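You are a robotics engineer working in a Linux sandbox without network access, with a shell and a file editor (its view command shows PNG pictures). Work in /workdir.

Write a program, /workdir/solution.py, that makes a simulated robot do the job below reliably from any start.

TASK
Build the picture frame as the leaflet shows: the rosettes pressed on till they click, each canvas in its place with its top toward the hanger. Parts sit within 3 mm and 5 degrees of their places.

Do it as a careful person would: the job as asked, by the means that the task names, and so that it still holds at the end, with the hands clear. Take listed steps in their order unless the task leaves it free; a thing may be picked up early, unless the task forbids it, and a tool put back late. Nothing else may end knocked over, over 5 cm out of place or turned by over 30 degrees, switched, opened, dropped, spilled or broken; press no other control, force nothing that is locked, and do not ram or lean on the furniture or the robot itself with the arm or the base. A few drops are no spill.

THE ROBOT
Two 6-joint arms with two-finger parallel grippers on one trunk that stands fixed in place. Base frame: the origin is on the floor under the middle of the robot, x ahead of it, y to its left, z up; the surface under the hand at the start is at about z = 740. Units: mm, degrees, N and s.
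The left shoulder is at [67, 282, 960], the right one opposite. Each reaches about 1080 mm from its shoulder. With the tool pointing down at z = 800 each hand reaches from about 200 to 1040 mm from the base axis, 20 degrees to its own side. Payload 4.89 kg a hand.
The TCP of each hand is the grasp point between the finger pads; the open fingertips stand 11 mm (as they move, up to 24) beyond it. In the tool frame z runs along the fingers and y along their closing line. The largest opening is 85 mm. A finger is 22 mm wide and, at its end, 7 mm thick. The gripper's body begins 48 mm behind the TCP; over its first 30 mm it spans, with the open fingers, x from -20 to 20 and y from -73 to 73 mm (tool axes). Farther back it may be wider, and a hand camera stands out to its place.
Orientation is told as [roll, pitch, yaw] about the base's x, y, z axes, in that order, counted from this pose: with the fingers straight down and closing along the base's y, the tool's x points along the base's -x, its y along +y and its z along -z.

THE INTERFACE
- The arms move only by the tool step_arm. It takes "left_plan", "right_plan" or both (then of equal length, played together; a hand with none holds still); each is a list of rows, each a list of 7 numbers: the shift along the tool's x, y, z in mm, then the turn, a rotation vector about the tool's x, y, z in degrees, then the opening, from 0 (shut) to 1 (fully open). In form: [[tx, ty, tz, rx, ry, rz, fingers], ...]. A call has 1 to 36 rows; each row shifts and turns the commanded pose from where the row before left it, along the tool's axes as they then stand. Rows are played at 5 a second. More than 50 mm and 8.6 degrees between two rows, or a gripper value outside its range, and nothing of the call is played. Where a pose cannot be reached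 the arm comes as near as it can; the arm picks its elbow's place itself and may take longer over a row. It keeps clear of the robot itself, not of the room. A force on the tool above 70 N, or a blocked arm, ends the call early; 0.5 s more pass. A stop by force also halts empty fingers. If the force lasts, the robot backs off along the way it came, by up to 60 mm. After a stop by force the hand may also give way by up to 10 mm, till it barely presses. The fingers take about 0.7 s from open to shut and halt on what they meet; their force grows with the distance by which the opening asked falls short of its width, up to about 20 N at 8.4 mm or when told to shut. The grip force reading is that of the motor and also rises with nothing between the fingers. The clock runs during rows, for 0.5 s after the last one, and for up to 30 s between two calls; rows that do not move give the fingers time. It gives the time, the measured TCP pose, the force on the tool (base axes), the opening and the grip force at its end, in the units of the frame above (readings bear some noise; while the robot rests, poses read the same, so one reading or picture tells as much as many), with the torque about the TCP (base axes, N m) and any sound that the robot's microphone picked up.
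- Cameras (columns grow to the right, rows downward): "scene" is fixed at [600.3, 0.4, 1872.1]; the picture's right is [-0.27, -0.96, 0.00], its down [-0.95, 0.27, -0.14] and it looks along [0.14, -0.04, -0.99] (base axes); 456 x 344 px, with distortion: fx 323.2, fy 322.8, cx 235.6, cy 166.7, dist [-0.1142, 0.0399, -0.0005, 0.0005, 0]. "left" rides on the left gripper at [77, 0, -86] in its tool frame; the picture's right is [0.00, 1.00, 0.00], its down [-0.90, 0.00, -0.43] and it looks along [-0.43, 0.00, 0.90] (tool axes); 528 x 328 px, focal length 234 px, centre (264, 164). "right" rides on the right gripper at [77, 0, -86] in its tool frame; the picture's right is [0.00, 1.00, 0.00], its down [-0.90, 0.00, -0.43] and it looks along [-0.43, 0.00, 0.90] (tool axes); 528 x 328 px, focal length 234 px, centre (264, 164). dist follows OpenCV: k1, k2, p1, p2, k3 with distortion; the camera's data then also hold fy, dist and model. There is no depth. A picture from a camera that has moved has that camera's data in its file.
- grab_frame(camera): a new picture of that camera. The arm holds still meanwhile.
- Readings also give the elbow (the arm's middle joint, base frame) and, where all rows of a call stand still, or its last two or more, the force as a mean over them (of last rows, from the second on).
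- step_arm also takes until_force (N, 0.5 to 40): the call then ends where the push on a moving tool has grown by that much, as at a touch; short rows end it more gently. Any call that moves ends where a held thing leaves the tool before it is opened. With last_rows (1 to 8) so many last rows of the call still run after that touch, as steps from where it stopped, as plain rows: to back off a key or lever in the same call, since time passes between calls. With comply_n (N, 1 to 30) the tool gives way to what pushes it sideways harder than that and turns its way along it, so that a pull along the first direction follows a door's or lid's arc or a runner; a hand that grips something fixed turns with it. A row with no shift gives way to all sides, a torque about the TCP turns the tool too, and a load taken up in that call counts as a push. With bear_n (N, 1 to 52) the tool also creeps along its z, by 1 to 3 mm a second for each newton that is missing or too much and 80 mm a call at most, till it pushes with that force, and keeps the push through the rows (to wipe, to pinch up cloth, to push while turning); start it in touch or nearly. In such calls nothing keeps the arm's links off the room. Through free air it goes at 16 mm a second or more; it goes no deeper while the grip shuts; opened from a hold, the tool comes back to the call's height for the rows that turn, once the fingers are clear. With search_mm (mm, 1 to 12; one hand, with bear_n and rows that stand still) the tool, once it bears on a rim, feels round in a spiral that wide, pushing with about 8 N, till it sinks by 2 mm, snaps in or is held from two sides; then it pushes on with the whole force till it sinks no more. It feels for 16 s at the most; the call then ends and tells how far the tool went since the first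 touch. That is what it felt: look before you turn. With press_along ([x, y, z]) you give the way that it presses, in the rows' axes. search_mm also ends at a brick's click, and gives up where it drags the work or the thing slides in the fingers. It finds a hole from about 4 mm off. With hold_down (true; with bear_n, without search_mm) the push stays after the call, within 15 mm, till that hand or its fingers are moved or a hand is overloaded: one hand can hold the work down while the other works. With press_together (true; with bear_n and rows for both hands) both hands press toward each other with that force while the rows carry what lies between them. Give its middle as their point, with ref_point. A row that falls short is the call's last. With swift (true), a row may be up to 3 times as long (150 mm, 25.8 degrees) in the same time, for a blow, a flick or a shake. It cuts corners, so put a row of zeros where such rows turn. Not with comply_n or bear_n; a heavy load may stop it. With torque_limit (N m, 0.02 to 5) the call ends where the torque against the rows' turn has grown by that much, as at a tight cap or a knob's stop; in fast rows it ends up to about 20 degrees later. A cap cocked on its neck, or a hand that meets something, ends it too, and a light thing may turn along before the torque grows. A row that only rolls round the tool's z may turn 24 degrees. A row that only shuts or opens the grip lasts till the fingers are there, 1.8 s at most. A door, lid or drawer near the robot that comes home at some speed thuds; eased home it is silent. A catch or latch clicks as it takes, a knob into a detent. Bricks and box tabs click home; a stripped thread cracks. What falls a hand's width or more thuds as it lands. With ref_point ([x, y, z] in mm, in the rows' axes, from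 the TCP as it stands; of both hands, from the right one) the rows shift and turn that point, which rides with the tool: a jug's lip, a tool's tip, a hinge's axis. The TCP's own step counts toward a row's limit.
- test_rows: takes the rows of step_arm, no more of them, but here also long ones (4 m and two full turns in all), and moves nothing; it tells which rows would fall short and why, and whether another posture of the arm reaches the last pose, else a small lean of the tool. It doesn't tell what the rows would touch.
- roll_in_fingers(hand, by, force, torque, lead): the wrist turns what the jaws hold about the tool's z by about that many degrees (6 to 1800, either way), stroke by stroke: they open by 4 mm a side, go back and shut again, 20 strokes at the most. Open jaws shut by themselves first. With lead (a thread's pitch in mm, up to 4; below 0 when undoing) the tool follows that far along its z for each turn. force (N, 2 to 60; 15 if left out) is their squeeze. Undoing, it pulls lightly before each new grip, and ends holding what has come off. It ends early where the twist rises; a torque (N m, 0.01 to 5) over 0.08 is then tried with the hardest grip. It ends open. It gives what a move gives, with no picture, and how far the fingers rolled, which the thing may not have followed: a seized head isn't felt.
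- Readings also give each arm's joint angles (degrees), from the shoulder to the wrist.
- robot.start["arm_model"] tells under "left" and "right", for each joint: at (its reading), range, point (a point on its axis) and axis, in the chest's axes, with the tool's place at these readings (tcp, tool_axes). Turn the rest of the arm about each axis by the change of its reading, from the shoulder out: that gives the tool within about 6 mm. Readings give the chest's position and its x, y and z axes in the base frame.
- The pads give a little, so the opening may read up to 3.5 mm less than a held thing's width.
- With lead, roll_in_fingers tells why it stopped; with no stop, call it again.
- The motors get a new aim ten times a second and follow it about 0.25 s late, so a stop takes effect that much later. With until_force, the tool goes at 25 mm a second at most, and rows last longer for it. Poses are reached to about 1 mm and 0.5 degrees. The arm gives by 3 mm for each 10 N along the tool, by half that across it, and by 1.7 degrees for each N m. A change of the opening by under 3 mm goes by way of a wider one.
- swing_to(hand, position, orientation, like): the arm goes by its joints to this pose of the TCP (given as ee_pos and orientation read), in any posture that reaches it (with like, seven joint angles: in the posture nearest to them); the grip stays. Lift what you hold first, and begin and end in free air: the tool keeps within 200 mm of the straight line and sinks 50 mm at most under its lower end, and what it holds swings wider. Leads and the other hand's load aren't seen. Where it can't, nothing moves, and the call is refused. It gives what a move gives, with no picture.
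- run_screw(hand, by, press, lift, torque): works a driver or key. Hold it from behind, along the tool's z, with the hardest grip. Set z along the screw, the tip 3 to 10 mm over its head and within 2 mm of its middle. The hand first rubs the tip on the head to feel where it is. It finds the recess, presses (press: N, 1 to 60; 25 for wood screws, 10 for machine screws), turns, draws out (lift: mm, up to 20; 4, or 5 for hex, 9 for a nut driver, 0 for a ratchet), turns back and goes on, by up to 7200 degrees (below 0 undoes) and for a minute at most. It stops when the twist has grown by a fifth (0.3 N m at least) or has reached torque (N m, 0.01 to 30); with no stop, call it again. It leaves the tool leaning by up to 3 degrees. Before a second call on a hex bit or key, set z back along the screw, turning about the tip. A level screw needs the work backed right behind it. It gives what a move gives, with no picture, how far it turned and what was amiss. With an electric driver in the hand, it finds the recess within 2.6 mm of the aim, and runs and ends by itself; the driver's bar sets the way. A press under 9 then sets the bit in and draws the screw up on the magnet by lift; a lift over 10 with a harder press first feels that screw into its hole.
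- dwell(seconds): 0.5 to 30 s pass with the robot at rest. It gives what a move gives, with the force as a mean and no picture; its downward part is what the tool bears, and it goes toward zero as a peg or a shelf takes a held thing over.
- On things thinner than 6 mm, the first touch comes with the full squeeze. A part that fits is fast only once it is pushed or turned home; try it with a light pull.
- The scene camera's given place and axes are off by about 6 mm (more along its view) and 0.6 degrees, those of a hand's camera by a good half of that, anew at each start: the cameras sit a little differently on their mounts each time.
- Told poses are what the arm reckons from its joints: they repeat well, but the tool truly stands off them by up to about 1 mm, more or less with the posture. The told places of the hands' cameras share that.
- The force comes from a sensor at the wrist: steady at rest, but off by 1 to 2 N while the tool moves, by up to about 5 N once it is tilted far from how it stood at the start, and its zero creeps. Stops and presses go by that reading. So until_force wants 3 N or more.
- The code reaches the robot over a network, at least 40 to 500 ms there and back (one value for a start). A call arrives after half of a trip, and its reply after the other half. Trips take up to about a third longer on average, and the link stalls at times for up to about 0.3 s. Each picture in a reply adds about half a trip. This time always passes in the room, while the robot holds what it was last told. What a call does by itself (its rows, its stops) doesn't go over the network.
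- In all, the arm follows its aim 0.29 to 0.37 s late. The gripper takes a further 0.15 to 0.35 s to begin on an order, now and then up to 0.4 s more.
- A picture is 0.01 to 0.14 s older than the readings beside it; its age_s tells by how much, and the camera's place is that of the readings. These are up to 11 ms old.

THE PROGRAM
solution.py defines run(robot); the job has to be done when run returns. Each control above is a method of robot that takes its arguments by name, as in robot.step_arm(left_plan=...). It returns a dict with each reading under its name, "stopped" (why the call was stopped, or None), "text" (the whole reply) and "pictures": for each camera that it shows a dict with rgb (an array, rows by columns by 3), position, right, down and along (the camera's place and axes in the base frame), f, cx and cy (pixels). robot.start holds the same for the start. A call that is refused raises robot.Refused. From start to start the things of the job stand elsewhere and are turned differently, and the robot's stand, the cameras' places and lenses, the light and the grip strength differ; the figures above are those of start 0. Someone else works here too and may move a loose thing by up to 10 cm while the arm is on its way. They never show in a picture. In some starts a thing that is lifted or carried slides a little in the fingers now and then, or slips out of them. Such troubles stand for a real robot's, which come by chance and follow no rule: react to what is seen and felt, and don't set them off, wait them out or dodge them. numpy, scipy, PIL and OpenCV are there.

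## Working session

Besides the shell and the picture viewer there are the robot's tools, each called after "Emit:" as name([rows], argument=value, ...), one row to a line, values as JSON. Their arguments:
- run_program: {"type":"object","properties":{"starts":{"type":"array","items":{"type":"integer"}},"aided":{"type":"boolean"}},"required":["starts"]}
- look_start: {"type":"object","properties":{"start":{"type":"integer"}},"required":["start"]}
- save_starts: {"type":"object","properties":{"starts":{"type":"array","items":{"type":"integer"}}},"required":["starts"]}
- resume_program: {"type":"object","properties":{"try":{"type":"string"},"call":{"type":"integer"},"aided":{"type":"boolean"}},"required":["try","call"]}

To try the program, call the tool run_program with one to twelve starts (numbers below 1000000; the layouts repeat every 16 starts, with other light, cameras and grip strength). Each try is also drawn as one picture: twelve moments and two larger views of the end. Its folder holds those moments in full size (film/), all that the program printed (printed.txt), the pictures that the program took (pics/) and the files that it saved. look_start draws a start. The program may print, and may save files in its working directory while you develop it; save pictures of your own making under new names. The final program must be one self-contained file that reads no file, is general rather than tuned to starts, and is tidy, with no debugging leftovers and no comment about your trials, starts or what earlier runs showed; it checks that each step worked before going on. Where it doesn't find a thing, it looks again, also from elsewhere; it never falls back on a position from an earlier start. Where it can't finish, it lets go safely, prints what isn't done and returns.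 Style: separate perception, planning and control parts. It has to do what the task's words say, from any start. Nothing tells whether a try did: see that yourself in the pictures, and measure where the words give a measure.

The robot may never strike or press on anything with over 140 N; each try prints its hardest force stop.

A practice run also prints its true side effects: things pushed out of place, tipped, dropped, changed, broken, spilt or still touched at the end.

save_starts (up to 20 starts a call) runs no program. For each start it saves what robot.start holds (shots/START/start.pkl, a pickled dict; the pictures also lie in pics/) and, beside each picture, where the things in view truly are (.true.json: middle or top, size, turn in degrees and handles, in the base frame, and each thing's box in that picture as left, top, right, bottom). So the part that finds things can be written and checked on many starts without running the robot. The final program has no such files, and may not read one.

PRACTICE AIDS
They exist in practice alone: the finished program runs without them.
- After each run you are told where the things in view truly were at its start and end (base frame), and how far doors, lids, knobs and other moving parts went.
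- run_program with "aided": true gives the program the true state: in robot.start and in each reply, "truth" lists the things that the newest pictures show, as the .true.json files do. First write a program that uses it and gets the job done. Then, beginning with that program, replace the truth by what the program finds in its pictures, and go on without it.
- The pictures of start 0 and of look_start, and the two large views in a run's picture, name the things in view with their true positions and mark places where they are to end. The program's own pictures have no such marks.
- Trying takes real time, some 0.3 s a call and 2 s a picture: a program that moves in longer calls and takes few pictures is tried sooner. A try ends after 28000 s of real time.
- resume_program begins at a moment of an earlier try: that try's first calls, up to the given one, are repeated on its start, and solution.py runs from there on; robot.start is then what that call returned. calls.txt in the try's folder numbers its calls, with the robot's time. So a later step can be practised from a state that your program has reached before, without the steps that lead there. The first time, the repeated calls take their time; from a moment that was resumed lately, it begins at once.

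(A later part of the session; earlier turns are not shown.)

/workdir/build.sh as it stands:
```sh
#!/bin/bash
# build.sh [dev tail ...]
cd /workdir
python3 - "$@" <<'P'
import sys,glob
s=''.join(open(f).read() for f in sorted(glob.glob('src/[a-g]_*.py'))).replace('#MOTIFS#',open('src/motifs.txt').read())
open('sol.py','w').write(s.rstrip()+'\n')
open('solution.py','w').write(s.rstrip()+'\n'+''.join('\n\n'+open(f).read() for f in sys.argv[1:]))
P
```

```bash
cd /workdir && cat src/d_planning.py
```

```text
# ======================================================================================
# Planning
# ======================================================================================

CARRY_HEIGHT = TABLE_Z + 42     # of the lowest point of a hand or its load between two places
APPROACH = 45.0                 # height of a hand over its grip before it goes down
LEANS = np.arange(-45, 46, 7.5)
STEEP_LEANS = (-45, 50, 55)
SIDE_LEANS = (-24, -20, -16, -10, 10, 16, 20, 24)
SKEWS = (-32, -24, -16, 16, 24, 32)
FERRY_COST = 2.0
DRAG_LENGTHS = (10, 18, 30, 45, 62, 85)
DRAG_HEADINGS = (90, 270, 0, 180, 45, 135, 225, 315)
CELL_RUN = 18.0                 # how far the shut fingers slide from the middle of a cell to its long wall
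WIDE_SLACK, NARROW_SLACK = 14.0, 7.0    # by which the fingers open wider than a part that they take
RELEASE_SLACK = 3.0             # by which the fingers open to let go of a part in the frame
SIDE_TIPPING, BACK_TIPPING = 60.0, 97.5     # by which a hand turns a fallen rosette toward upright
MEETING_POINT = (720, 0, 830)   # where one hand passes a fallen part to the other
MEETING_RUN = 70.0              # how far the hands come straight up to it


class Arm:
    """The reach of one arm."""
    HAND_LENGTH, WRIST_LENGTH, SIDE_OFFSET = 242.0, 99.7, 133.3
    MAX_STRETCH, MAX_ROLL, MIN_WRIST_Z = 809.0, 168.0, TABLE_Z + 85

    def __init__(self, name, start):
        self.name = name
        self.side = 1 if name == "left" else -1
        self.base = np.array(start["chest position"]) + start["arm_model"][name]["point"][0]
        self.leaflet = None

    def posture(self, tools):
        """For tool poses: the span from shoulder to wrist, the last joint's angle, and the wrist's height."""
        ahead = tools[..., :3, 2]
        wrist = tools[..., :3, 3] - self.HAND_LENGTH * ahead - self.base
        heading = (np.arctan2(wrist[..., 1], wrist[..., 0])
                   + self.side * np.arcsin(self.SIDE_OFFSET / np.hypot(wrist[..., 0], wrist[..., 1])))
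        normal = np.stack([-np.sin(heading), np.cos(heading), np.zeros_like(heading)], -1)
        link = np.cross(ahead, normal)
        wrist = wrist - self.WRIST_LENGTH * link / np.linalg.norm(link, axis=-1, keepdims=True)
        roll = np.arctan2((normal * tools[..., :3, 0]).sum(-1), (normal * tools[..., :3, 1]).sum(-1))
        return np.sqrt((wrist ** 2).sum(-1) - self.SIDE_OFFSET ** 2), np.degrees(roll), wrist[..., 2] + self.base[2]

    def reaches(self, tools, spare=0.0):
        stretch, roll, height = self.posture(tools)
        return ((stretch <= self.MAX_STRETCH - spare) & (abs(roll) <= self.MAX_ROLL - spare)
                & (height >= self.MIN_WRIST_Z) & (self.side * tools[..., 1, 3] > -320))

    def works_at(self, tools, spare=0.0):
        """Whether it reaches these poses, and those from which it comes down to them."""
        return self.reaches(tools, spare) & self.reaches(raised(tools, APPROACH), spare)

    @property
    def rest(self):
        return pose((560, 560 * self.side, 1000), TOOL_DOWN)

    def off_leaflet(self, tool, outline):
        """A tool pose, drawn back as far as an outline (tool frame) would touch the leaflet."""
        if self.leaflet is None:
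            return tool
        return pose(-self.leaflet.depth_of(apply(tool, outline)) * self.leaflet.foot[:3, 0]) @ tool

    def viewpoint(self, target, span, yaw=0.0, pitch=0.0):
        """A tool pose whose camera looks at the target from that far, leaning as much as reach requires."""
        outward = np.cross(target - self.base, UP)
        outward /= np.linalg.norm(outward)
        for lean in np.arange(0, 46, 5):
            rotation = twist(np.r_[0, 0, 0, lean * outward])[:3, :3] @ turn("z", yaw) @ turn("y", pitch) @ TOOL_DOWN
            tool = pose(target, rotation @ CAMERA_MOUNT[:3, :3]) @ pose((0, 0, -span)) @ inverse(CAMERA_MOUNT)
            tool = self.off_leaflet(tool, hand_points(MAX_OPENING))
            if self.reaches(tool) and apply(tool, hand_points(MAX_OPENING))[:, 2].min() > CARRY_HEIGHT - 5:
                return tool
        return None


@cache
def hand_points(gap):
    """Points on the outside of a hand with its camera, in the tool frame."""
    outline = Shape(4.0)
    for low, high in hand_boxes(gap):
        outline.block(low, high)
    directions = np.array([d for d in itertools.product((-1, 0, 1), repeat=3) if any(d)], float)
    housing = CAMERA_MOUNT[:3, 3] + 32 * directions / np.linalg.norm(directions, axis=1, keepdims=True)
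    coupling = [circle(39, 16) + (0, 0, z) for z in (-78, -105, -130)]
    return np.vstack([outline.edges[0], corners_of(hand_boxes(gap)), housing, *coupling])


def is_clear(points, obstacles, margin):
    """Whether the points can come straight down without touching the table or a level (shape, pose)."""
    points = points[points[:, 2] < CARRY_HEIGHT]
    for shape, place in obstacles:
        local = apply(inverse(place), points)[:, None]
        low, high = shape.boxes[:, 0], shape.boxes[:, 1]
        over = ((local[..., :2] > low[:, :2] - margin) & (local[..., :2] < high[:, :2] + margin)).all(2)
        if (over & (local[..., 2] < high[:, 2] + 1)).any():
            return False
    return bool((points[:, 2] > TABLE_Z + 0.5).all())


@dataclass(eq=False)
class Grip:
    """One way to hold a part. Poses are those of the tool in the part's frame."""
    approach: np.ndarray    # as the fingers shut
    held: np.ndarray        # once the pads have set the part straight
    width: float
    cost: float
    slacks: tuple = (WIDE_SLACK, NARROW_SLACK)

    def points(self, tool, slack):
        """The hand's outline at a tool pose, from open by slack to shut on the part."""
        return apply(tool, np.vstack([hand_points(self.width), hand_points(self.width + slack)]))


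def leaning_grip(kind, shift, yaw, width, lean):
    """The tool pose that centres the pads' contact on the part, with the tool leaning about their closing line."""
    rotation = turn("y", lean) @ TOOL_DOWN
    along, up = np.meshgrid(np.linspace(-FINGER_HALF_WIDTH, FINGER_HALF_WIDTH, 45), np.linspace(0, 20, 41))
    pad = np.c_[along.ravel(), np.zeros(along.size), finger_length(width) - up.ravel()] @ rotation.T
    height = kind.tip_height - pad[:, 2].min()
    touching = pad[pad[:, 2] + height < kind.size[2]]
    return level(shift, 0, 0, yaw) @ pose((-touching[:, 0].mean(), 0, height), rotation)


@cache
def grips_for(kind):
    """The grips that are exact enough to set a part into its place, cheapest first."""
    grips = []
    for (shift, yaw, width), lean in itertools.product(kind.grips, LEANS):
        tool = leaning_grip(kind, shift, yaw, width, lean)
        slope = max(sighting_slope(kind, inverse(tool) @ pose((slide, 0, 0)), width) for slide in (-3, 3))
        cost = (lean / 28) ** 2 + (shift / 70) ** 2 + min(0.7 * slope, 3) + 0.4 * (width > 60)
        if apply(tool, hand_points(width))[:, 2].min() > 1 and apply(tool, CAMERA_MOUNT[:3, 3])[2] > 62:
            grips.append(Grip(tool, tool, width, cost))
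    return sorted(grips, key=lambda grip: grip.cost)


def steep_grips(kind):
    for (shift, yaw, width), lean in itertools.product(kind.grips, STEEP_LEANS):
        for skew in (0, kind.symmetry / 2) if kind is ROSETTE else (0,):
            tool = leaning_grip(kind, shift, yaw + skew, width, lean)
            yield Grip(tool, tool, width, 1 + (lean / 28) ** 2 + (shift / 70) ** 2)


def turned_about_tips(grip, rotation):
    tips = pose(apply(grip.held, (0, 0, finger_length(grip.width))))
    return tips @ pose(rotation=rotation) @ inverse(tips) @ grip.held


def sideways_grips(kind):
    """The tool leans to a finger's side; the pads tip the bar as they shut."""
    for grip, lean in itertools.product(grips_for(kind), SIDE_LEANS):
        tool = turned_about_tips(grip, turn("x", lean))
        tool = raised(tool, 1.0 - grip.points(tool, NARROW_SLACK)[:, 2].min())
        tips = apply(tool, [(x, y, finger_length(grip.width)) for y in (-grip.width / 2, grip.width / 2)
                            for x in (-FINGER_HALF_WIDTH, FINGER_HALF_WIDTH)])
        if tips[:, 2].reshape(2, 2).min(1).max() < kind.size[2] - 2.8:
            yield Grip(tool, grip.held, grip.width, grip.cost + 2 + (lean / 12) ** 2, (NARROW_SLACK,))


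def skew_grips(kind):
    """The tool stands askew; the pads swing the bar round on the table as they shut."""
    for grip, skew in itertools.product(grips_for(kind), SKEWS):
        angle = np.radians(abs(skew))
        slack = round(grip.width * (1 / np.cos(angle) - 1) + 2 * FINGER_HALF_WIDTH * np.tan(angle) + WIDE_SLACK)
        if grip.held[2, 2] > -0.85:
            yield Grip(turned_about_tips(grip, turn("z", skew)), grip.held, grip.width,
                       grip.cost + 5 + (skew / 15) ** 2, (slack,))


def shifted_grips(kind):
    """Grips near a canvas' ends, and shallow ones that stay over the walls of a cell that it has fallen into."""
    shifts = [(x, 0, 0) for x in CANVAS_END_GRIPS] + [(0, 0, CANVAS_RELEASE + 0.4)]
    for grip, shift in itertools.product(grips_for(kind), shifts):
        if abs(grip.held[:3, 1] @ shift) < 1:
            yield Grip(pose(shift) @ grip.held, pose(shift) @ grip.held, grip.width, grip.cost + 3)


@cache
def fetching_grips_for(kind):
    """The exact grips and rougher ones that reach farther, cheapest first."""
    grips = [*grips_for(kind), *steep_grips(kind)]
    if kind.motif:
        grips += shifted_grips(kind)
    if kind.landmarks:
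        grips += [*sideways_grips(kind), *skew_grips(kind)]
    return sorted(grips, key=lambda grip: grip.cost)


@cache
def presses():
    """Poses of the shut hand with its fingertips on the origin, the most upright first."""
    result = []
    leans_and_offsets = (0, 0), (0, 5), (15, 0), (30, 0), (45, 0), (55, 0)
    for (lean, offset), yaw in itertools.product(leans_and_offsets, range(0, 360, 30)):
        tool = pose(rotation=turn("y", lean) @ TOOL_DOWN)
        points = apply(tool, hand_points(0))
        touch = points[points[:, 2] < points[:, 2].min() + 0.1].mean(0)
        result.append(level(0, 0, 0, yaw) @ pose((0, offset, 0) - touch) @ tool)
    return result


def drag_ways(place, headings=DRAG_HEADINGS):
    for length, heading in itertools.product(DRAG_LENGTHS, headings):
        yield length * turn("z", yaw_of(place) + heading)[:, 0]


def tipped(kind, grip):
    """The pose over a spot of the table from which a fallen rosette drops a turn nearer to upright."""
    place = pose(rotation=turn("y", -SIDE_TIPPING if kind.righted is ROSETTE else -BACK_TIPPING))
    points = apply(place, np.vstack([kind.shape.edges[0], grip.points(grip.held, NARROW_SLACK)]))
    return raised(place, 1.5 - points[:, 2].min())


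@dataclass(eq=False)
class Handover:
    """A fallen bar or canvas goes to the other hand, which takes it a quarter turn nearer to upright."""
    place: np.ndarray       # of the part as the giver knows it
    taker: Arm
    grip: Grip
    righted_place: np.ndarray


@dataclass(eq=False)
class Move:
    """One carry. The part goes to a slot, or to a spot on the table, or else it is turned toward upright."""
    arm: Arm
    part: Part
    turned: float           # by which of its symmetries the part's frame is turned for the grip
    grip: Grip
    slack: float            # by which the fingers open wider than the part
    cost: float
    slot: Slot = None
    spot: np.ndarray = None

    @property
    def source(self):
        return self.part.place @ level(0, 0, 0, self.turned)


@dataclass(eq=False)
class Drag:
    """The shut fingers bear on a part, or else on the frame, and draw it to where the hands can work."""
    arm: Arm
    tool: np.ndarray        # at the first touch
    way: np.ndarray
    part: Part = None


@dataclass(eq=False)
class Layout:
    """Where everything is thought to be."""
    board: np.ndarray
    table_map: TableMap
    loose: list = field(default_factory=list)
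    fitted: dict = field(default_factory=dict)  # slot: the pose of its part in the board's frame

    def open_slots(self):
        """The empty slots of the first step that is not done."""
        steps = ([slot for slot in step if slot not in self.fitted] for step in STEPS)
        return next((slots for slots in steps if slots), [])

    def missing(self):
        """How many parts of each kind are known neither in the frame nor on the table."""
        needed = Counter(slot.kind for slot in SLOTS if slot not in self.fitted)
        return needed - Counter(part.kind.upright for part in self.loose)

    def seat(self, slot):
        """Where the slot's part belongs. A short divider goes by the notch of the long one, as that stands."""
        shift = np.zeros(3)
        if slot.kind is SHORT_DIVIDER and SPINE in self.fitted:
            notch = slot.seat[:3, 3] * (1, 0, 0)
            shift = (apply(self.fitted[SPINE], notch) - notch) * (1, 1, 0)
        return self.board @ pose(shift) @ slot.seat

    def frame(self, without=None):
        """The board and what is on it, as (shape, pose)."""
        return [(BOARD.shape, self.board)] + [(slot.kind.shape, self.board @ place)
                                              for slot, place in self.fitted.items() if slot is not without]

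    def ideal_frame(self):
        """The same with each part in the middle of its play, as far as a finger would nudge it."""
        return [(BOARD.shape, self.board)] + [(slot.kind.shape, self.board @ slot.seat) for slot in self.fitted]

    def bodies(self, without=None):
        return self.frame() + [(part.kind.shape, part.place) for part in self.loose if part is not without]

    def near(self, place, without=None):
        return [body for body in self.bodies(without)
                if distance(body[1], place) < 230 + np.linalg.norm(body[0].corners[-1])]

    def leaves_room(self, points, tool, without=None):
        """Whether some points round a tool pose are clear of the table and of all that is on it."""
        return is_clear(points, self.near(tool, without), 2.0) and not self.table_map.leaflet.depth_of(points)


class Planner:
    """Chooses arms, grips and the order of the parts within a step."""

    def __init__(self, arms, layout):
        self.arms, self.layout = arms, layout
        self.shunned = []   # tool poses under which something has gone wrong

    def shuns(self, tool):
        return any(distance(tool, other) < 8 and angle_between(tool, other) < 5 for other in self.shunned)

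    def placings(self, slot):
        """The (arm, grip) with which a part can be set into the slot, cheapest first."""
        seat = raised(self.layout.board @ slot.seat, slot.kind.release_height)
        obstacles = self.layout.ideal_frame()
        result = []
        for grip in grips_for(slot.kind):
            tool = seat @ grip.held
            arms = [arm for arm in self.arms if arm.works_at(tool, spare=3)]
            if arms and not self.shuns(tool) and is_clear(grip.points(tool, RELEASE_SLACK), obstacles, 0.7):
                result += [(arm, grip) for arm in arms]
< truncated lines 317-326 >
...ers = sorted(itertools.product((-1, 1), repeat=2), key=lambda corner: slot.seat[:2, 3] @ corner)
        paths = ([place @ inverse(load.held) for place in dipping_path(self.layout.seat(slot), corner)]
                 for corner in [*corners, (0, 0)])
        return [path for path in paths if all(self.has_room(arm, tool, load.width) for tool in path)]

    def handover(self, giver, kind, grip):
        """How an arm that holds a fallen part by that grip can pass it on, or None."""
        taker = next(arm for arm in self.arms if arm is not giver)
        for swing in (0, -20, 20, -40, 40):
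            place = level(*MEETING_POINT, swing) @ pose(rotation=turn("x", -45 * giver.side))
            place = place @ level(0, 0, 0, 90 - 90 * giver.side)
            righted_place = place @ kind.stance @ inverse(kind.righted.stance)
            for other in fetching_grips_for(kind.righted):
                apart = abs(grip.held[0, 3] - other.held[0, 3])
                ways = ((giver, place @ grip.held), (taker, righted_place @ other.held))
                if apart > 39 and max(grip.held[2, 2], other.held[2, 2]) < -0.999 and all(
                        arm.reaches(tool @ pose((0, 0, -back)), 10) for arm, tool in ways for back in (0, MEETING_RUN)):
                    return Handover(place, taker, other, righted_place)
        return None

    def rightings(self, kind):
        """The (arm, grip) with which a fallen part can be turned toward upright, cheapest first."""
        ways = [(arm, grip) for grip in grips_for(kind) for arm in self.arms]
        if kind.upright is not ROSETTE:
            return [(arm, grip) for arm, grip in ways if grip.held[2, 2] < -0.999 and self.handover(arm, kind, grip)]
        releases = [tipped(kind, grip) @ grip.held for _, grip in ways]
        return [way for way, tool in zip(ways, releases) if tool[2, 2] < -0.37 and (tool @ CAMERA_MOUNT)[2, 3] > 55]

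    def picking(self, arm, part, grip, way=(0, 0, 0)):
        """(turn, slack) with which the arm can take a part by the grip, or None. The part may be thought moved."""
        for turned in np.arange(0, 360, part.kind.symmetry):
            tool = pose(way) @ part.place @ level(0, 0, 0, turned) @ grip.approach
            if not arm.works_at(tool, spare=-5 * (grip.cost > 3.5)) or self.shuns(tool):
                continue
            for slack in np.minimum(grip.slacks, MAX_OPENING - grip.width):
                points = grip.points(tool, slack)
                if grip.approach is not grip.held:
                    swept = apply(tool @ inverse(grip.held), part.kind.shape.edges[0])
                    points = np.vstack([points, np.maximum(swept, (-np.inf, -np.inf, TABLE_Z + 1))])
                if self.layout.leaves_room(points, tool, without=part):
                    return turned, slack
        return None

    def direct(self, part, ways, slot):
        """A carry by the first of some (arm, grip) with which the part can be taken, or None."""
        for arm, grip in ways:
            found = self.picking(arm, part, grip)
            if found:
                travel = distance(part.place, self.layout.seat(slot)) if slot else 0
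                return Move(arm, part, found[0], grip, found[1], slot=slot,
                            cost=grip.cost + 0.3 * (found[1] < WIDE_SLACK) + travel / 2000)
        return None

    def free_spots(self, part):
        """Level poses on the bare table, with room for the fingers all round."""
        table_map = self.layout.table_map
        free = table_map.top & ~table_map.covered_by(Part(BOARD, self.layout.board), 20)
        for other in self.layout.loose:
            if other is not part:
                free &= ~table_map.covered_by(other, 0)
        for tool in self.shunned:
            free &= np.linalg.norm(table_map.points[..., :2] - tool[:2, 3], axis=2) > 15
        room = cv2.distanceTransform(free.astype(np.uint8), cv2.DIST_L2, 3) * table_map.STEP > 24
        spots = np.array([level(x, y, TABLE_Z, yaw) for x in range(660, 961, 20) for y in range(-520, 521, 20)
                          for yaw in range(0, 360, 15)])
        length, width, _ = part.kind.size
        outline = np.array([(x, y, 0, 1) for x in np.linspace(-length / 2, length / 2, 9)
                            for y in (-width / 2, 0, width / 2)])
        points = np.einsum("nij,kj->nki", spots, outline)
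        return spots[table_map.lookup(room, points).all(1)]

    def cheapest_release(self, part, width, tools, costs):
        """The index of the cheapest of some tool poses at which a hand has room to let go of a part, or None."""
        for index in np.argsort(costs)[:min(300, np.isfinite(costs).sum())]:
            points = apply(tools[index], hand_points(width + NARROW_SLACK))
            if self.layout.leaves_room(points + max(3.5, TABLE_Z + 1 - points[:, 2].min()) * UP, tools[index], part):
                return index
        return None

    def resting_spot(self, arm, load, tool, attitude=pose()):
        """The pose at which a load can be set down with the least travel, or None. It may be asked to be tilted."""
        part = Part(load.kind, tool @ load.held)
        spots = self.free_spots(part) @ attitude
        tools = spots @ inverse(load.held)
        effort = np.linalg.norm(tools[:, :3, 3] - tool[:3, 3], axis=1) - 40 * (tools[:, :3, 0] @ tool[:3, 0])
        effort += np.maximum(spots[:, 0, 3] - 820, 0)
        index = self.cheapest_release(part, load.width, tools, np.where(arm.works_at(tools, spare=10), effort, np.inf))
        return None if index is None else spots[index]

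    def ferry(self, part, ways):
        """A carry to a spot on the table from which the part can go on by one of some (arm, grip)."""
        spots = self.free_spots(part)
        onward = np.full(len(spots), np.inf)
        for arm, grip in ways[:12]:
            onward = np.minimum(onward, np.where(arm.works_at(spots @ grip.held, spare=10), grip.cost, np.inf))
        detour = sum(np.linalg.norm(spots[:, :2, 3] - place[:2, 3], axis=1) for place in (part.place, self.layout.board))
        best = None
        for grip, arm in itertools.product(fetching_grips_for(part.kind), self.arms):
            floor = FERRY_COST + 0.4 * grip.cost
            if not np.isfinite(onward).any() or best and floor + onward.min() >= best.cost - 0.3:
                break
            found = self.picking(arm, part, grip)
            if found:
                tools = spots @ grip.held
                costs = np.where(arm.works_at(tools, spare=6), floor + onward + detour / 2000, np.inf)
                index = self.cheapest_release(part, grip.width, tools, costs)
                if index is not None and (best is None or costs[index] < best.cost):
                    best = Move(arm, part, found[0], grip, found[1], costs[index], spot=spots[index])
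        return best

    def can_take(self, part, way=(0, 0, 0)):
        return any(self.picking(arm, part, grip, way) for grip in grips_for(part.kind) for arm in self.arms)

    def can_slide(self, part, way, bodies):
        """Whether a part can slide so far without leaving the table or running into one of the bodies."""
        table_map = self.layout.table_map
        heights = [clearance(part.kind, pose(share * way) @ part.place, bodies) for share in np.linspace(0, 1, 8)]
        return (min(heights) > min(heights[0], 0) - 3.2
                and table_map.lookup(table_map.top, apply(part.place, part.kind.shape.corners) + way).all())

    def pressing(self, touch, way, part=None):
        """A drag along a way for which a hand has room, with its fingertips at the given pose; or None."""
        for press, arm in itertools.product(presses(), self.arms):
            tools = [pose(share * way) @ touch @ press for share in (0, 0.5, 1)]
            if not self.shuns(tools[0]) and arm.works_at(np.array(tools)).all() and all(
                    self.layout.leaves_room(apply(raised(tool, 1.5), hand_points(0)), tool, part)
                    for tool in (tools if part else tools[:1])):
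                return Drag(arm, tools[0], way, part)
        return None

    def part_drags(self, part):
        """Drags that let a hand take a part which is hemmed in or out of reach, the shortest first."""
        if not self.can_take(part):
            for way in drag_ways(part.place):
                if (self.can_slide(part, way, self.layout.near(part.place, without=part))
                        and self.can_take(part, 0.75 * way) and self.can_take(part, way)):
                    yield self.pressing(part.place @ pose(part.kind.size[2] * UP), way, part)

    def frame_drags(self):
        """Drags that bring the frame within reach if it is not. The fingers pull on the wall of an empty cell."""
        def is_within_reach(way):
            planner = Planner(self.arms, replace(layout, board=pose(way) @ layout.board))
            return all(planner.placings(slot) for slot in SLOTS if slot not in layout.fitted)

        layout = self.layout
        if is_within_reach(np.zeros(3)):
            return
        cells = [layout.seat(slot) for slot in STEPS[-1] if slot not in layout.fitted]
        cells.sort(key=lambda cell: distance(cell, layout.board) + cell[0, 3] / 100)
        for way in drag_ways(layout.board, DRAG_HEADINGS[:2]):
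            if (self.can_slide(Part(BOARD, layout.board), way, [(part.kind.shape, part.place) for part in layout.loose])
                    and is_within_reach(0.75 * way)):
                yield from (self.pressing(cell, way * (1 + CELL_RUN / np.linalg.norm(way))) for cell in cells)

    def move_for(self, part, ways, slot=None):
        """The carry by one of some (arm, grip), or one that makes it possible or much easier; or None."""
        move = self.direct(part, ways, slot)
        if ways and (move is None or move.cost > FERRY_COST + ways[0][1].cost + 0.3):
            options = [option for option in (move, self.ferry(part, ways)) if option]
            move = min(options, key=lambda option: option.cost, default=None)
        return move

    def moves_to(self, slots, parts):
        """The carries of the best pairing of parts with slots, cheapest first."""
        costs, placings = np.full((len(slots), len(parts)), 1e6), [self.placings(slot) for slot in slots]
        for (i, slot), (j, part) in itertools.product(enumerate(slots), enumerate(parts)):
            if part.kind is slot.kind and placings[i]:
                move = self.direct(part, placings[i], slot)
                costs[i, j] = min(move.cost if move else np.inf, FERRY_COST + placings[i][0][1].cost + 0.5)
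        for i, j in sorted(zip(*linear_sum_assignment(costs)), key=lambda pair: costs[pair]):
            if costs[i, j] < 1e6:
                yield self.move_for(parts[j], placings[i], slots[i])

    def next_move(self, slots):
        """The next carry toward filling these slots, or None. Parts that have fallen or gone astray go first."""
        parts = [part for part in self.layout.loose if any(part.kind.upright is slot.kind for slot in slots)]
        moves = itertools.chain(
            (self.move_for(part, self.rightings(part.kind)) for part in parts if part.kind.righted),
            self.moves_to(slots, [part for part in parts if part.is_stray]), self.moves_to(slots, parts),
            *map(self.part_drags, parts), self.frame_drags())
        return next((move for move in moves if move), None)


class Aim:
    """Where round its seen place a seat may truly lie, given the tries that have missed it."""
    OFFSETS = np.linspace(-2.5, 2.5, 51)

    def __init__(self, play):
        self.play = play
        self.belief = np.outer(*((1 + (self.OFFSETS / spread) ** 2 / 4) ** -2.5 for spread in (0.5, 0.35)))

    def _chances(self, offset, blur):
        """For each true offset of the seat, the chance that a try at the given offset goes in."""
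        return ndtr((self.OFFSETS - offset + self.play) / blur) - ndtr((self.OFFSETS - offset - self.play) / blur)

    def missed(self, along, across):
        self.belief *= 1 - 0.9 * np.outer(self._chances(along, 0.2), self._chances(across, 0.2))

    @property
    def best(self):
        """The most promising offset from the seat, as a pose."""
        chances = self._chances(self.OFFSETS[:, None], 0.3)
        chance = chances @ self.belief @ chances.T
        return level(*self.OFFSETS[list(np.unravel_index(chance.argmax(), chance.shape))], 0)


def dipping_path(seat, corner):
    """Poses of a canvas that dip one of its corners into the cell, push the walls aside with it, and level it."""
    low = pose((35 * corner[0], 25 * corner[1], 0))
    dipped = low @ pose(rotation=turn("y", 6 * corner[0]) @ turn("x", -8.5 * corner[1])) @ inverse(low)
    stations = ((-2.0, 30, dipped), (-2.0, 15, dipped), (-2.0, 6.5, dipped), (1.4, 6.5, dipped), (1.4, 6.5, pose()),
                (0.1, 6.5, pose()), (0.1, CANVAS_RELEASE, pose()))
    return [seat @ pose((*np.multiply(corner, push), height)) @ tilt for push, height, tilt in stations]


def yaw_and_lean(tool):
    """Splits a tool's orientation into a turn about the upright and a lean in the turned frame."""
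    axis = np.cross(-UP, tool[:3, 2])
    lean = axis / (np.linalg.norm(axis) + 1e-12) * np.degrees(np.arccos(np.clip(-tool[2, 2], -1, 1)))
    yaw = yaw_of(twist(np.r_[0, 0, 0, -lean])[:3, :3] @ tool[:3, :3] @ TOOL_DOWN)
    return yaw, turn("z", -yaw) @ lean


def route(arm, start, goal, outline):
    """Tool poses from start to goal that keep an outline (tool frame) over the parts and off the leaflet."""
    def made_safe(tool):
        tool = arm.off_leaflet(raised(tool, max(0, CARRY_HEIGHT - apply(tool, outline)[:, 2].min())), outline)
        inward = np.r_[arm.base[:2] - tool[:2, 3], 0]
        while arm.posture(tool)[0] > arm.MAX_STRETCH + 1:
            tool = pose(3 * inward / np.linalg.norm(inward)) @ tool
        return tool

    def at_height_of(tool, other):
        return raised(tool, max(0, other[2, 3] - tool[2, 3]))

    (yaw, lean), (goal_yaw, goal_lean) = yaw_and_lean(start), yaw_and_lean(goal)
    if distance(start, goal) < 12 and angle_between(start, goal) < 4:
        return [goal]
    candidates = []
    for swing in wrap(goal_yaw - yaw) + np.array([0, -360, 360]):
        count = 2 + int(max(distance(start, goal) / 35, abs(swing) / 7, np.linalg.norm(goal_lean - lean) / 7))
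        tools = [made_safe(pose(start[:3, 3] + share * (goal[:3, 3] - start[:3, 3]), turn("z", yaw + share * swing))
                           @ twist(np.r_[0, 0, 0, lean + share * (goal_lean - lean)]) @ pose(rotation=TOOL_DOWN))
                 for share in np.linspace(0, 1, count)]
        candidates.append((abs(np.unwrap(arm.posture(np.array(tools))[1], period=360)).max(), tools))
        if candidates[-1][0] < 174:
            break
    tools = min(candidates, key=lambda candidate: candidate[0])[1]
    return [at_height_of(start, tools[0]), *tools, at_height_of(goal, tools[-1]), goal]
```

```bash
cd /workdir && cat src/e_control.py src/dev.py src/inject.py; cat tmp/t15.py; cat tmp/t7.py
```

```text
# ======================================================================================
# Control
# ======================================================================================

class Setback(Exception):
    """A step did not work, but the job can go on after a fresh look."""


class FrameLost(Setback):
    """The frame does not show where it was thought to be."""


@dataclass
class Load:
    """What a hand holds."""
    kind: Kind
    held: np.ndarray    # its pose in the tool frame
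    width: float        # between the pads

    @classmethod
    def taken(cls, kind, grip, place):
        """The load once the pads have centred and straightened a part at that place in the tool frame."""
        pinched = np.array([apply(grip.held, (0, 0, finger_length(grip.width)))[0], 0, kind.size[2] / 2])
        middle = apply(place, pinched) * (1, 0, 1)
        return cls(kind, pose(middle, grip.held[:3, :3].T) @ pose(-pinched), grip.width)

    @property
    def pinch(self):
        """The point of its underside below the pads, in its own frame."""
        return apply(inverse(self.held), (0, 0, finger_length(self.width) - 4)) * (1, 1, 0)


class Hand:
    """Moves one arm and takes the pictures of its camera."""
    ROWS_PER_CALL = 36

    def __init__(self, robot, name):
        self.robot, self.name = robot, name
        self.arm = Arm(name, robot.start)
        self.camera = Camera(CAMERA_MOUNT)
        self.reading = robot.start
        self.opening = MAX_OPENING
        self.load = None
        self.clicked = False

    @property
    def tool(self):
        angles = Rotation.from_euler("xyz", self.reading[self.name + "_orientation"], degrees=True)
        return pose(self.reading[self.name + "_ee_pos"], angles.as_matrix() @ TOOL_DOWN)

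    @property
    def gap(self):
        return self.reading[self.name + "_finger_gap"]

    @property
    def force(self):
        return np.array(self.reading[self.name + "_force"])

    @property
    def outline(self):
        """Points round the hand and its load, in the tool frame."""
        if self.load is None:
            return hand_points(round(self.opening))
        return np.vstack([hand_points(self.load.width), apply(self.load.held, self.load.kind.shape.corners)])

    @property
    def is_holding(self):
        return self.load is not None and -4 < self.gap - self.load.width < 3

    def check_load(self):
        if not self.is_holding:
            raise Setback(f"the {self.load.kind.name} has left the fingers")

    def listen(self, reply):
        self.reading = {**self.reading, **reply}
        self.clicked |= "snap" in reply["text"] or "click" in reply["text"]
        return reply

    def look(self):
        picture = self.listen(self.robot.grab_frame(camera=self.name))["pictures"][self.name]
        return View(picture, self.camera, self.tool[:3, 3], self.load.width if self.is_holding else self.gap)

    def play(self, rows, **options):
        """Plays rows of shifts and turns. Returns why they were stopped, or None."""
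        plan = [[*map(float, row), self.opening / MAX_OPENING] for row in rows]
        for first in range(0, len(plan), self.ROWS_PER_CALL):
            rows_of_call = {self.name + "_plan": plan[first:first + self.ROWS_PER_CALL]}
            stopped = self.listen(self.robot.step_arm(**rows_of_call, **options))["stopped"]
            if stopped:
                return stopped
        return None

    def follow(self, tools, stride=35.0, swing=7.0, **options):
        """Goes through the poses in rows of at most stride mm and swing degrees."""
        rows, last = [], self.tool
        for tool in tools:
            way = untwist(inverse(last) @ tool)
            count = int(np.ceil(max(np.linalg.norm(way[:3]) / stride, np.linalg.norm(way[3:]) / swing) - 1e-3))
            stops = [twist(way * i / max(count, 1)) for i in range(count + 1)]
            rows += [untwist(inverse(a) @ b) for a, b in zip(stops, stops[1:])]
            last = tool if count else last
        return self.play(rows or [np.zeros(6)], **options)

    def travel(self, goal, opening=None):
        """Goes to a pose over the parts. The fingers take the new opening on the way."""
        if opening is not None:
            self.opening = opening
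        stopped = self.follow(route(self.arm, self.tool, goal, self.outline))
        if stopped:
            raise Setback(f"the {self.name} arm was stopped: {stopped}")

    def rise(self, least=0.0):
        """Goes straight up until it is over the parts."""
        height = max(least, CARRY_HEIGHT - apply(self.tool, self.outline)[:, 2].min())
        if height > 0:
            self.follow([raised(self.tool, min(height, 5)), raised(self.tool, height)], stride=14)

    def set_opening(self, opening):
        self.opening = float(np.clip(opening, 0, MAX_OPENING))
        self.play([np.zeros(6)])

    def let_go(self, slack):
        self.set_opening(self.load.width + slack)
        self.load = None
        self.rise(30)

    def back_off(self):
        """Opens and draws back along its fingers."""
        self.load = None
        self.set_opening(self.gap + WIDE_SLACK)
        self.follow([self.tool @ pose((0, 0, -MEETING_RUN))], stride=14)

    def lower(self, height, force=4.0, stride=1.2):
        """Goes straight down to that height of the TCP. Returns whether it got there without a touch."""
        return not self.follow([raised(self.tool, height - self.tool[2, 3])], stride=stride, until_force=force)

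    def bear_down(self, rows, force, **options):
        self.play(rows, bear_n=force, press_along=[float(v) for v in -self.tool[2, :3]], **options)

    def feel_for_pegs(self):
        """Bears down and feels round in a spiral until the load sinks in."""
        self.bear_down([np.zeros(6)] * 4, 10, search_mm=4)

    def slide(self, way):
        """Bears down lightly, slides along a way (base frame) and eases off."""
        count = int(np.clip(np.linalg.norm(way) / 2, 5, 30))
        shares = (0, *[1 / count] * count, 0)
        self.bear_down([np.r_[share * way @ self.tool[:3, :3], 0, 0, 0] for share in shares], 3.5)
        self.follow([raised(self.tool, 1.2)])

    def miss(self, goal):
        """How the middle of the load stands off where it would at the goal, and its ends by its yaw."""
        now, wanted = self.tool @ self.load.held, goal @ self.load.held
        swing = np.radians(wrap(yaw_of(now) - yaw_of(wanted)))
        return now[:3, 3] - wanted[:3, 3], abs(swing) * self.load.kind.size[0] / 2

    def settle(self, goal, play):
        """Works the load onto its goal. The joints stick, so each try swings those that have to move."""
        for attempt in range(7):
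            shift, swing = self.miss(goal)
            tolerance = 0.15 + 0.3 * play + 0.04 * attempt
            if swing > tolerance:
                aim = self.tool @ twist(untwist(inverse(self.tool) @ goal) * 0.8)
                loosen = twist((0, 0, 0, 0, 0, 1.2))
            elif np.hypot(*shift[:2]) + swing / 2 > 1.1 * tolerance:
                aim, loosen = pose(-0.6 * shift) @ self.tool, pose()
            else:
                return
            self.follow([pose((0, 1.5, 3)) @ aim @ loosen, raised(aim, 1.5), aim])


class Hands:
    """Both hands. One of them works while the other waits out of its way."""

    def __init__(self, robot):
        self.left, self.right = Hand(robot, "left"), Hand(robot, "right")
        self.active = self.left

    def __iter__(self):
        return iter((self.left, self.right))

    def use(self, name):
        self.active = getattr(self, name)
        for hand in self:
            if hand is not self.active and distance(hand.tool, hand.arm.rest) > 20:
                hand.travel(hand.arm.rest, MAX_OPENING)
        return self.active

    def hand_over(self, plan):
        """Passes the load of the active hand to the other one, which is the active hand from then on."""
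        giver, taker, grip = self.active, getattr(self, plan.taker.name), plan.grip
        giver.travel(plan.place @ inverse(giver.load.held))
        giver.check_load()
        goal = plan.righted_place @ grip.held
        taker.travel(goal @ pose((0, 0, -MEETING_RUN)), grip.width + 2 * WIDE_SLACK)
        if not taker.follow([goal], stride=5, until_force=8):
            taker.set_opening(0)
            taker.load = Load(giver.load.kind.righted, inverse(grip.held), grip.width)
        if not taker.is_holding:
            taker.back_off()
            raise Setback(f"the {taker.name} hand did not get the {giver.load.kind.name}")
        giver.back_off()
        return self.use(taker.name)

    def park(self):
        for hand in self:
            hand.rise()
            hand.opening = MAX_OPENING
            hand.follow(route(hand.arm, hand.tool, hand.arm.rest, hand.outline))


# ---- development aids (not part of the final program) ----
import resource, pickle, time, os, sys, traceback
np.set_printoptions(precision=2, suppress=True, linewidth=220)
DEV = dict(n=0, calls=0, log=[], views=[], t0=time.time())
def _log(*a):
    DEV['log'].append(f"[{DEV['calls']}] " + ' '.join(str(x) for x in a))
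def _mv(a, b):
    return untwist(inverse(a) @ b)
def _wrap(owner, name, after=None, before=None):
    old = owner[name] if isinstance(owner, dict) else getattr(owner, name)
    def new(*a, **k):
        s = before(*a, **k) if before else None
        r = old(*a, **k)
        if after: after(r, s, *a, **k)
        return r
    if isinstance(owner, dict): owner[name] = new
    else: setattr(owner, name, new)
class _Robot:
    def __init__(s, r): s.r = r; s.start = r.start; s.Refused = r.Refused
    def grab_frame(s, **k):
        DEV['calls'] += 1; t = time.time(); r = s.r.grab_frame(**k); DEV['tp'] = DEV.get('tp', 0) + time.time() - t
        return r
    def step_arm(s, **k):
        if DEV['calls'] > (1300 if 'truth' in s.start else 1000): raise SystemError('call cap')
        DEV['calls'] += 1; t = time.time(); r = s.r.step_arm(**k); DEV['ts'] = DEV.get('ts', 0) + time.time() - t
        h = 'left' if 'left_plan' in k else 'right'
        opt = {a: b for a, b in k.items() if 'plan' not in a and a != 'press_along'}
        extra = [l for l in r['text'].split('\n') if not any(l.startswith(p) for p in ('left_', 'right_', 'clock', 'chest'))]
        _log('   step', h, len(k[h + '_plan']), opt or '', 't', r['clock'], r[h + '_ee_pos'], r[h + '_orientation'], 'F', r[h + '_force'], 'M', r[h + '_moment'], 'gap', r[h + '_finger_gap'], ' | '.join(extra)[:300])
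        return r
def _look(v, s, hand):
    v.n = DEV['n']; DEV['n'] += 1
    DEV['views'].append(dict(n=v.n, call=DEV['calls'], hand=hand.name, rgb=v.rgb, tool=v.tool, gap=v.gap, focal=v.focal, centre=v.centre, mount=hand.camera.mount, table=hand.camera.table_colour, fits=[]))
    _log('   look', v.n)
_wrap(Hand, 'look', _look)
_KINDS = {k.name: k for k in [BOARD] + [k for s in SLOTS for k in stances_of(s.kind)]}
_SHAPES = {id(k.shape): k.name for k in _KINDS.values()}
def _note(views, what, kind, before, after, support, occ=()):
    if DEV.get('quiet'): return
    for v in views:
        DEV['views'][v.n]['fits'].append(dict(what=what, kind=kind.name, before=before, after=after, support=support, occ=[(_SHAPES[id(s)], p) for s, p in occ]))
    _log('  ', what, kind.name, [v.n for v in views], f'sup {support:.2f}', 'moved', _mv(before, after), 'at', after[:3, 3], f'{yaw_of(after):.1f}')
G = globals()
_wrap(G, 'fit_lying', lambda r, s, views, part, occluders=(), *a, **k: _note(views, 'lying', part.kind, part.place, r[0], r[1], occluders))
_wrap(G, 'track_held', lambda r, s, view, kind, held, keen, occ=(): _note([view], 'held', kind, view.tool @ held, view.tool @ r[0], r[1], occ))
_wrap(G, 'fit_held', lambda r, s, view, kind, held, doubt, *a: _log('      try', doubt, f'{r[1]:.2f}', _mv(held, r[0])))
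_wrap(G, 'fit_frame', lambda r, s, views, bodies, occ=(), *a, **k: _note(views, 'board', BOARD, bodies[0][1], r[0], r[1], list(occ) + bodies[1:]))
_wrap(G, 'fit_fitted', lambda r, s, views, kind, place, occ, play=2: _note(views, 'fitted' if play > 1 else 'wall', kind, place, r[0], r[1], occ))
_wrap(G, 'calibrate', lambda r, s, views, board: _log('calibrate', len(views), None if r is None else (r[:3, 3], yaw_of(r)), _mv(CAMERA_MOUNT, views[0].camera.mount)))
_wrap(G, 'detect', lambda r, s, *a, **k: _log('detect', [(p.kind.name, p.place[:2, 3].round().tolist(), round(yaw_of(p.place)), round(float(p.score), 2)) for p in r]))
_wrap(G, 'hanger_side', lambda r, s, *a: _log(f'hanger {r:.2f}'))
_wrap(Search, 'presence', lambda r, s, S, kind, place: _log(f'   presence {kind.name} {r:.2f}') if r < 0.1 and r != 0 and not DEV.get('quiet') else None)
def _quiet(*a, **k): DEV['quiet'] = DEV.get('quiet', 0) + 1
def _stray(r, s, S, kind, middles):
    DEV['quiet'] -= 1
    DEV.setdefault('strays', []).append(dict(views=[v.n for v in S.views], kind=kind.name, occ=[(_SHAPES[id(a)], p) for a, p in S.bodies], middles=middles.astype('f4')))
    _log('STRAY', kind.name, [v.n for v in S.views], [(p.kind.name, p.place[:3, 3], round(yaw_of(p.place)), 'tilt', round(tilt_of(p.place)), round(float(p.score), 2)) for p in r])
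def _stance(r, s, S, part):
    DEV['quiet'] -= 1
    DEV.setdefault('stances', []).append(dict(views=[v.n for v in S.views], kind=part.kind.name, place=part.place, occ=[(_SHAPES[id(a)], p) for a, p in S.bodies], result=(r.kind.name, r.place, r.score)))
    if not DEV['quiet']: _log('STANCE', r.kind.name, [v.n for v in S.views], r.place[:2, 3].round(), f'z{r.place[2, 3] - 740:.1f} tilt {tilt_of(r.place):.0f} {r.score:.2f}')
    for v in S.views: DEV['views'][v.n]['fits'].append(dict(what='stance', kind=r.kind.name, before=part.place, after=r.place, support=r.score, occ=DEV['stances'][-1]['occ']))
_wrap(Search, 'lie_of', _stance, _quiet)
_wrap(Search, 'strays', _stray, _quiet)
_build = Job.build
def _build_logged(job):
    try: _build(job)
    except Exception:
        _log(traceback.format_exc()); print(traceback.format_exc()[-700:]); raise
Job.build = _build_logged
_wrap(Aim, 'missed', lambda r, s, aim, a, b: _log(f'   touch {a:.2f} {b:.2f} next', aim.best[:2, 3]))
_wrap(Planner, 'dipping_paths', lambda r, s, *a: _log('   dip paths', len(r), [round(tilt_of(p[0] @ inverse(p[-1]))) for p in r]))
_wrap(Hand, 'miss', lambda r, s, hand, goal: _log('   miss', r[0], f'{r[1]:.2f}'))
_wrap(Job, 'height_over_seat', lambda r, s, *a: _log(f'   height {r:.1f}' if len(a) == 3 else f'   corner {r:.1f}'))
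_wrap(G, 'motif_match', lambda r, s, view, kind, *a, **k: _log('   motif', kind.name, np.array(r)))
def _gs(g):
    y, l = yaw_and_lean(g.approach); return f"x{apply(g.held,(0,0,24))[0]:.0f} yaw{y:.0f} lean{l[1]:.0f} side{l[0]:.0f} w{g.width:.0f}"
def _state(job):
    L = job.layout
    return dict(cams={n: (h.camera.mount, 0, h.camera.table_colour, h.opening) for n, h in ((h.name, h) for h in job.hands)}, board=L.board,
                loose=[(p.kind.name, p.place) for p in L.loose], fitted={SLOTS.index(s): p for s, p in L.fitted.items()})
def _carry(job, move, *a, **k):
    DEV.setdefault('states', {})[DEV['calls']] = _state(job); DEV['map'] = job.layout.table_map.top
    _log('CARRY', move.part.kind.name, move.part.place[:2, 3], move.arm.name, _gs(move.grip), 'slack', move.slack, '->', move.slot.label if move.slot else 'turn over' if move.spot is None else ('spot', move.spot[:2, 3], round(yaw_of(move.spot))), f'cost {move.cost:.2f} real {time.time()-DEV["t0"]:.0f}s')
_wrap(Job, 'carry', None, _carry)
_wrap(Job, 'drag', None, lambda job, d: (DEV.setdefault('states', {}).update({DEV['calls']: _state(job)}), _log('CARRY DRAG', d.part.kind.name if d.part else 'frame', d.tool[:3, 3], d.arm.name, d.way)))
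_old_init = Setback.__init__
def _sb(self, *a): _old_init(self, *a); _log('SETBACK', *a)
Setback.__init__ = _sb
_run = run
def run(robot):
    try:
        _run(_Robot(robot))
    except Exception:
        _log(traceback.format_exc()); print(traceback.format_exc()[-700:])
    finally:
        open('log.txt', 'w').write('\n'.join(DEV['log']) + '\n')
        pickle.dump({k: DEV.get(k) for k in ('views', 'states', 'map', 'strays', 'stances')}, open('dev.pkl', 'wb'))
        print('calls', DEV['calls'], 'views', DEV['n'], f'real {time.time()-DEV["t0"]:.0f}s (steps {DEV.get("ts",0):.0f} pics {DEV.get("tp",0):.0f} cpu {time.process_time():.0f} mem {resource.getrusage(0).ru_maxrss//1024})')
# ---- fault injection (development only): lets parts fall to exercise the recovery ----
_insert = Job.insert
def _plan(job):
    rng = np.random.default_rng(int(abs(job.hands.left.robot.start['left_ee_pos'][0] * 10 + job.hands.left.camera.mount[0, 3] * 1e4)))
    plan = {}
    plan[('rosette', int(rng.integers(4)))] = (rng.choice(['table', 'frame']), True)
    plan[[('long divider', 0), ('short divider', 0), ('short divider', 1)][rng.integers(3)]] = (rng.choice(['table', 'frame']), rng.random() < 0.75)
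    plan[(['long rail', 'short rail'][rng.integers(2)], int(rng.integers(2)))] = (rng.choice(['part', 'frame', 'table']), None)
    plan[('canvas', int(rng.integers(6)))] = (rng.choice(['part', 'frame', 'frame']), False)
    DEV['plan'], DEV['rng'], DEV['count'] = plan, rng, Counter()
def _faulty(job, hand, slot):
    if 'truth' not in hand.robot.start: return _insert(job, hand, slot)
    if 'plan' not in DEV: _plan(job)
    name = 'canvas' if slot.kind.motif else slot.kind.name; rng = DEV['rng']
    key = (name, DEV['count'][name]); DEV['count'][name] += 1
    if key not in DEV['plan']: return _insert(job, hand, slot)
    where, tilted = DEV['plan'][key]; L = job.layout; load = hand.load
    if tilted is None: tilted = where == 'table'
    start, seat = hand.tool @ load.held, L.seat(slot)
    for _ in range(300):
        if where == 'frame': xy = apply(L.board, (rng.uniform(-135, 135), rng.uniform(-75, 75), 0))[:2]
        elif where == 'part' and L.loose: xy = L.loose[rng.integers(len(L.loose))].place[:2, 3] + rng.uniform(-25, 25, 2)
        else:
            spots = job.planner.free_spots(Part(slot.kind, start)); xy = spots[rng.integers(len(spots))][:2, 3]
        place = level(*xy, CARRY_HEIGHT, yaw_of(start) + rng.uniform(-60, 60))
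        if tilted: place = place @ pose(rotation=turn('y' if name == 'rosette' else 'x', rng.choice([-1, 1]) * rng.uniform(45, 62)))
        tool = place @ inverse(load.held); pts = apply(tool, hand.outline)
        tool = raised(tool, max(0, CARRY_HEIGHT + 1 - pts[:, 2].min()))
        if hand.arm.reaches(tool, 15) and pts[:, 0].max() < 1040 and 680 < xy[0] < 980 and abs(xy[1]) < 480: break
    else: return _insert(job, hand, slot)
    hand.travel(tool)
    _log('INJECT', name, where, 'tilted' if tilted else 'level', xy.round())
    hand.opening = min(85, load.width + 16); step = np.r_[rng.uniform(-6, 6, 2), 0] @ tool[:3, :3]
    hand.play([np.r_[step, 0, 0, 0]] * 5)
    hand.check_load()
Job.insert = _faulty
_advance = Job.advance
def _hem(job, rng):
    L, P = job.layout, job.planner
    for i in rng.permutation(len(L.loose)):
        part = L.loose[i]
        if not P.can_take(part): continue
        for length in range(12, 86, 4):
            for heading in rng.permutation(8) * 45:
                way = length * turn('z', yaw_of(part.place) + heading)[:, 0]
                if not P.can_slide(part, way * (1 + 3 / length), L.near(part.place, without=part)) or part.place[0, 3] + way[0] < 650: continue
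                if any(P.picking(a, part, g, way) for g in grips_for(part.kind)[:60] for a in P.arms) or P.can_take(part, way): continue
                d = P.pressing(part.place @ pose(part.kind.size[2] * UP), way, part)
                if d:
                    _log('INJECT hem'); job.drag(d); return
def _mischief(job):
    if 'truth' in job.hands.left.robot.start and job.planner:
        if 'plan' not in DEV: _plan(job)
        rng, L, P = DEV['rng'], job.layout, job.planner
        if 'when' not in DEV:
            DEV['when'] = rng.choice([2, 2, 5, 10]); _hem(job, rng)
        if len(L.fitted) == DEV['when']:
            DEV['when'] = -1
            for length in (65, 45, 30):
                way = np.array([length, 0., 0])
                if P.can_slide(Part(BOARD, L.board), way * 1.15, [(p.kind.shape, p.place) for p in L.loose]):
                    slot = min(STEPS[-1], key=lambda s: (abs(s.seat[0, 3]), -L.seat(s)[0, 3]))
                    d = P.pressing(L.seat(slot), way + (18, 0, 0))
                    if d:
                        _log('INJECT frame away'); job.drag(d); break
    _advance(job)
Job.advance = _mischief
from t9 import *
P=Planner([Arm('left',START),Arm('right',START)],None)
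for k in stances_of(CANVASES['cat'])[1:]+stances_of(SHORT_DIVIDER)[1:2]:
    print(k.name,np.round(k.size,1),k.tip_height,[(a.name,gs(g),gs(P.handover(a,k,g).grip)) for a,g in P.rightings(k)][:4])
D,V,tm=setup('023_start64')
for key in ((38,39,40),(52,53,54)):
    s=[s for s in D['stances'] if tuple(s['views'])==key][0]; S=Search([V(n) for n in key],occ(s),tm)
    print(desc(Part(KINDS[s['kind']],s['place'])))
    mid=apply(s['place'],(0,0,KINDS[s['kind']].size[2]/2))
    for roll in range(-45,46,15):
        g=s['place']@pose((0,0,KINDS[s['kind']].size[2]/2))@pose(rotation=turn('x',roll))@pose((0,0,-6.85)); g=raised(g,max(0,-clearance(LONG_RAIL,g,S.bodies)-3))
        pl,sup=fit_tilted(S.views,LONG_RAIL,g,S.bodies,28); print(roll,desc(Part(LONG_RAIL,pl,sup)),Rotation.from_matrix(pl[:3,:3]).as_euler('xyz',degrees=True),round(clearance(LONG_RAIL,pl,S.bodies),1))
"""replays recorded stance / stray cases"""
import sys,time; sys.path.insert(0,'/workdir')
from dv import *
from multiprocessing import Pool
np.set_printoptions(precision=1,suppress=True,linewidth=200)
cv2.setNumThreads(1)
def setup(run):
    D=load(run); cams={}
    for v in D['views']: cams[v['hand']]=Camera(v['mount'],v['table'])
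    V=lambda n: mkview(D['views'][n],cams[D['views'][n]['hand']])
    return D,V,TableMap([V(n) for n in range(8)])
def desc(p): return f'{p.kind.name:27s} {p.place[:3,3]} yaw {yaw_of(p.place):4.0f} tilt {tilt_of(p.place):2.0f} {p.score:.2f}'
def job(run):
    D,V,tm=setup(run); out=[]; res={}; seen=set()
    sv={tuple(s['views']) for s in D['strays'] or []}
    for s in D['stances'] or []:
        key=tuple(s['views'])
        if not key or key in seen: continue
        seen.add(key); views=[V(n) for n in key]; t=time.time()
        st=[x for x in D['strays'] or [] if tuple(x['views'])==key]
        wide=st and np.ptp(st[0]['middles'][:,1])>120
        S=Search(views,occ(st[0] if st else s),tm)
        if wide: fits=S.strays(KINDS[st[0]['kind']],st[0]['middles'].astype(float))
        else:
            part=Part(KINDS[s['kind']],s['place']); fits=[S.lie_of(part)]
            if fits[0].score<0.7: fits+=S.strays(part.kind.upright,tm.space_round(part.place,50))
        b=best_of(fits,-9); old=[x for x in D['stances'] if tuple(x['views'])==key]; o=max((x['result'] for x in old),key=lambda r:r[2])
        out.append(f"{run[-2:]}/{key[0]:3d} {'W' if wide else ' '} old {desc(Part(KINDS[o[0]],o[1],o[2]))} | "+(desc(b[0])+f' cl {clearance(b[0].kind,b[0].place,S.bodies):.1f} pr {S.presence(b[0].kind,b[0].place):.2f}' if b else '-')+f' {time.time()-t:.0f}s')
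        if b: res[key]=(b[0].kind.name,b[0].place,b[0].score,(st[0] if st else s)['occ'])
    pickle.dump(res,open(f'/workdir/tmp/re_{run}.pkl','wb'))
    return '\n'.join(out)
if __name__=='__main__':
    runs=[r[14:] for a in sys.argv[1:] for r in sorted(glob.glob(f'/workdir/runs/{a}*'))]
    with Pool(2) as p:
        for o in p.imap(job,runs): print(o,flush=True)
```

```bash
cd /workdir && ./build.sh src/dev.py src/inject.py && ls runs | cut -c1-3 | uniq | tr '\n' ' ' && time python3 tmp/t7.py 023_start51 023_start64 | cut -c1-230
```

```text
002 003 004 005 006 007 008 009 010 011 012 013 014 015 016 021 022 023 
Still running in the background as job /tmp/bash_jobs.1000/55b763f75f51 (pid 30935).
```

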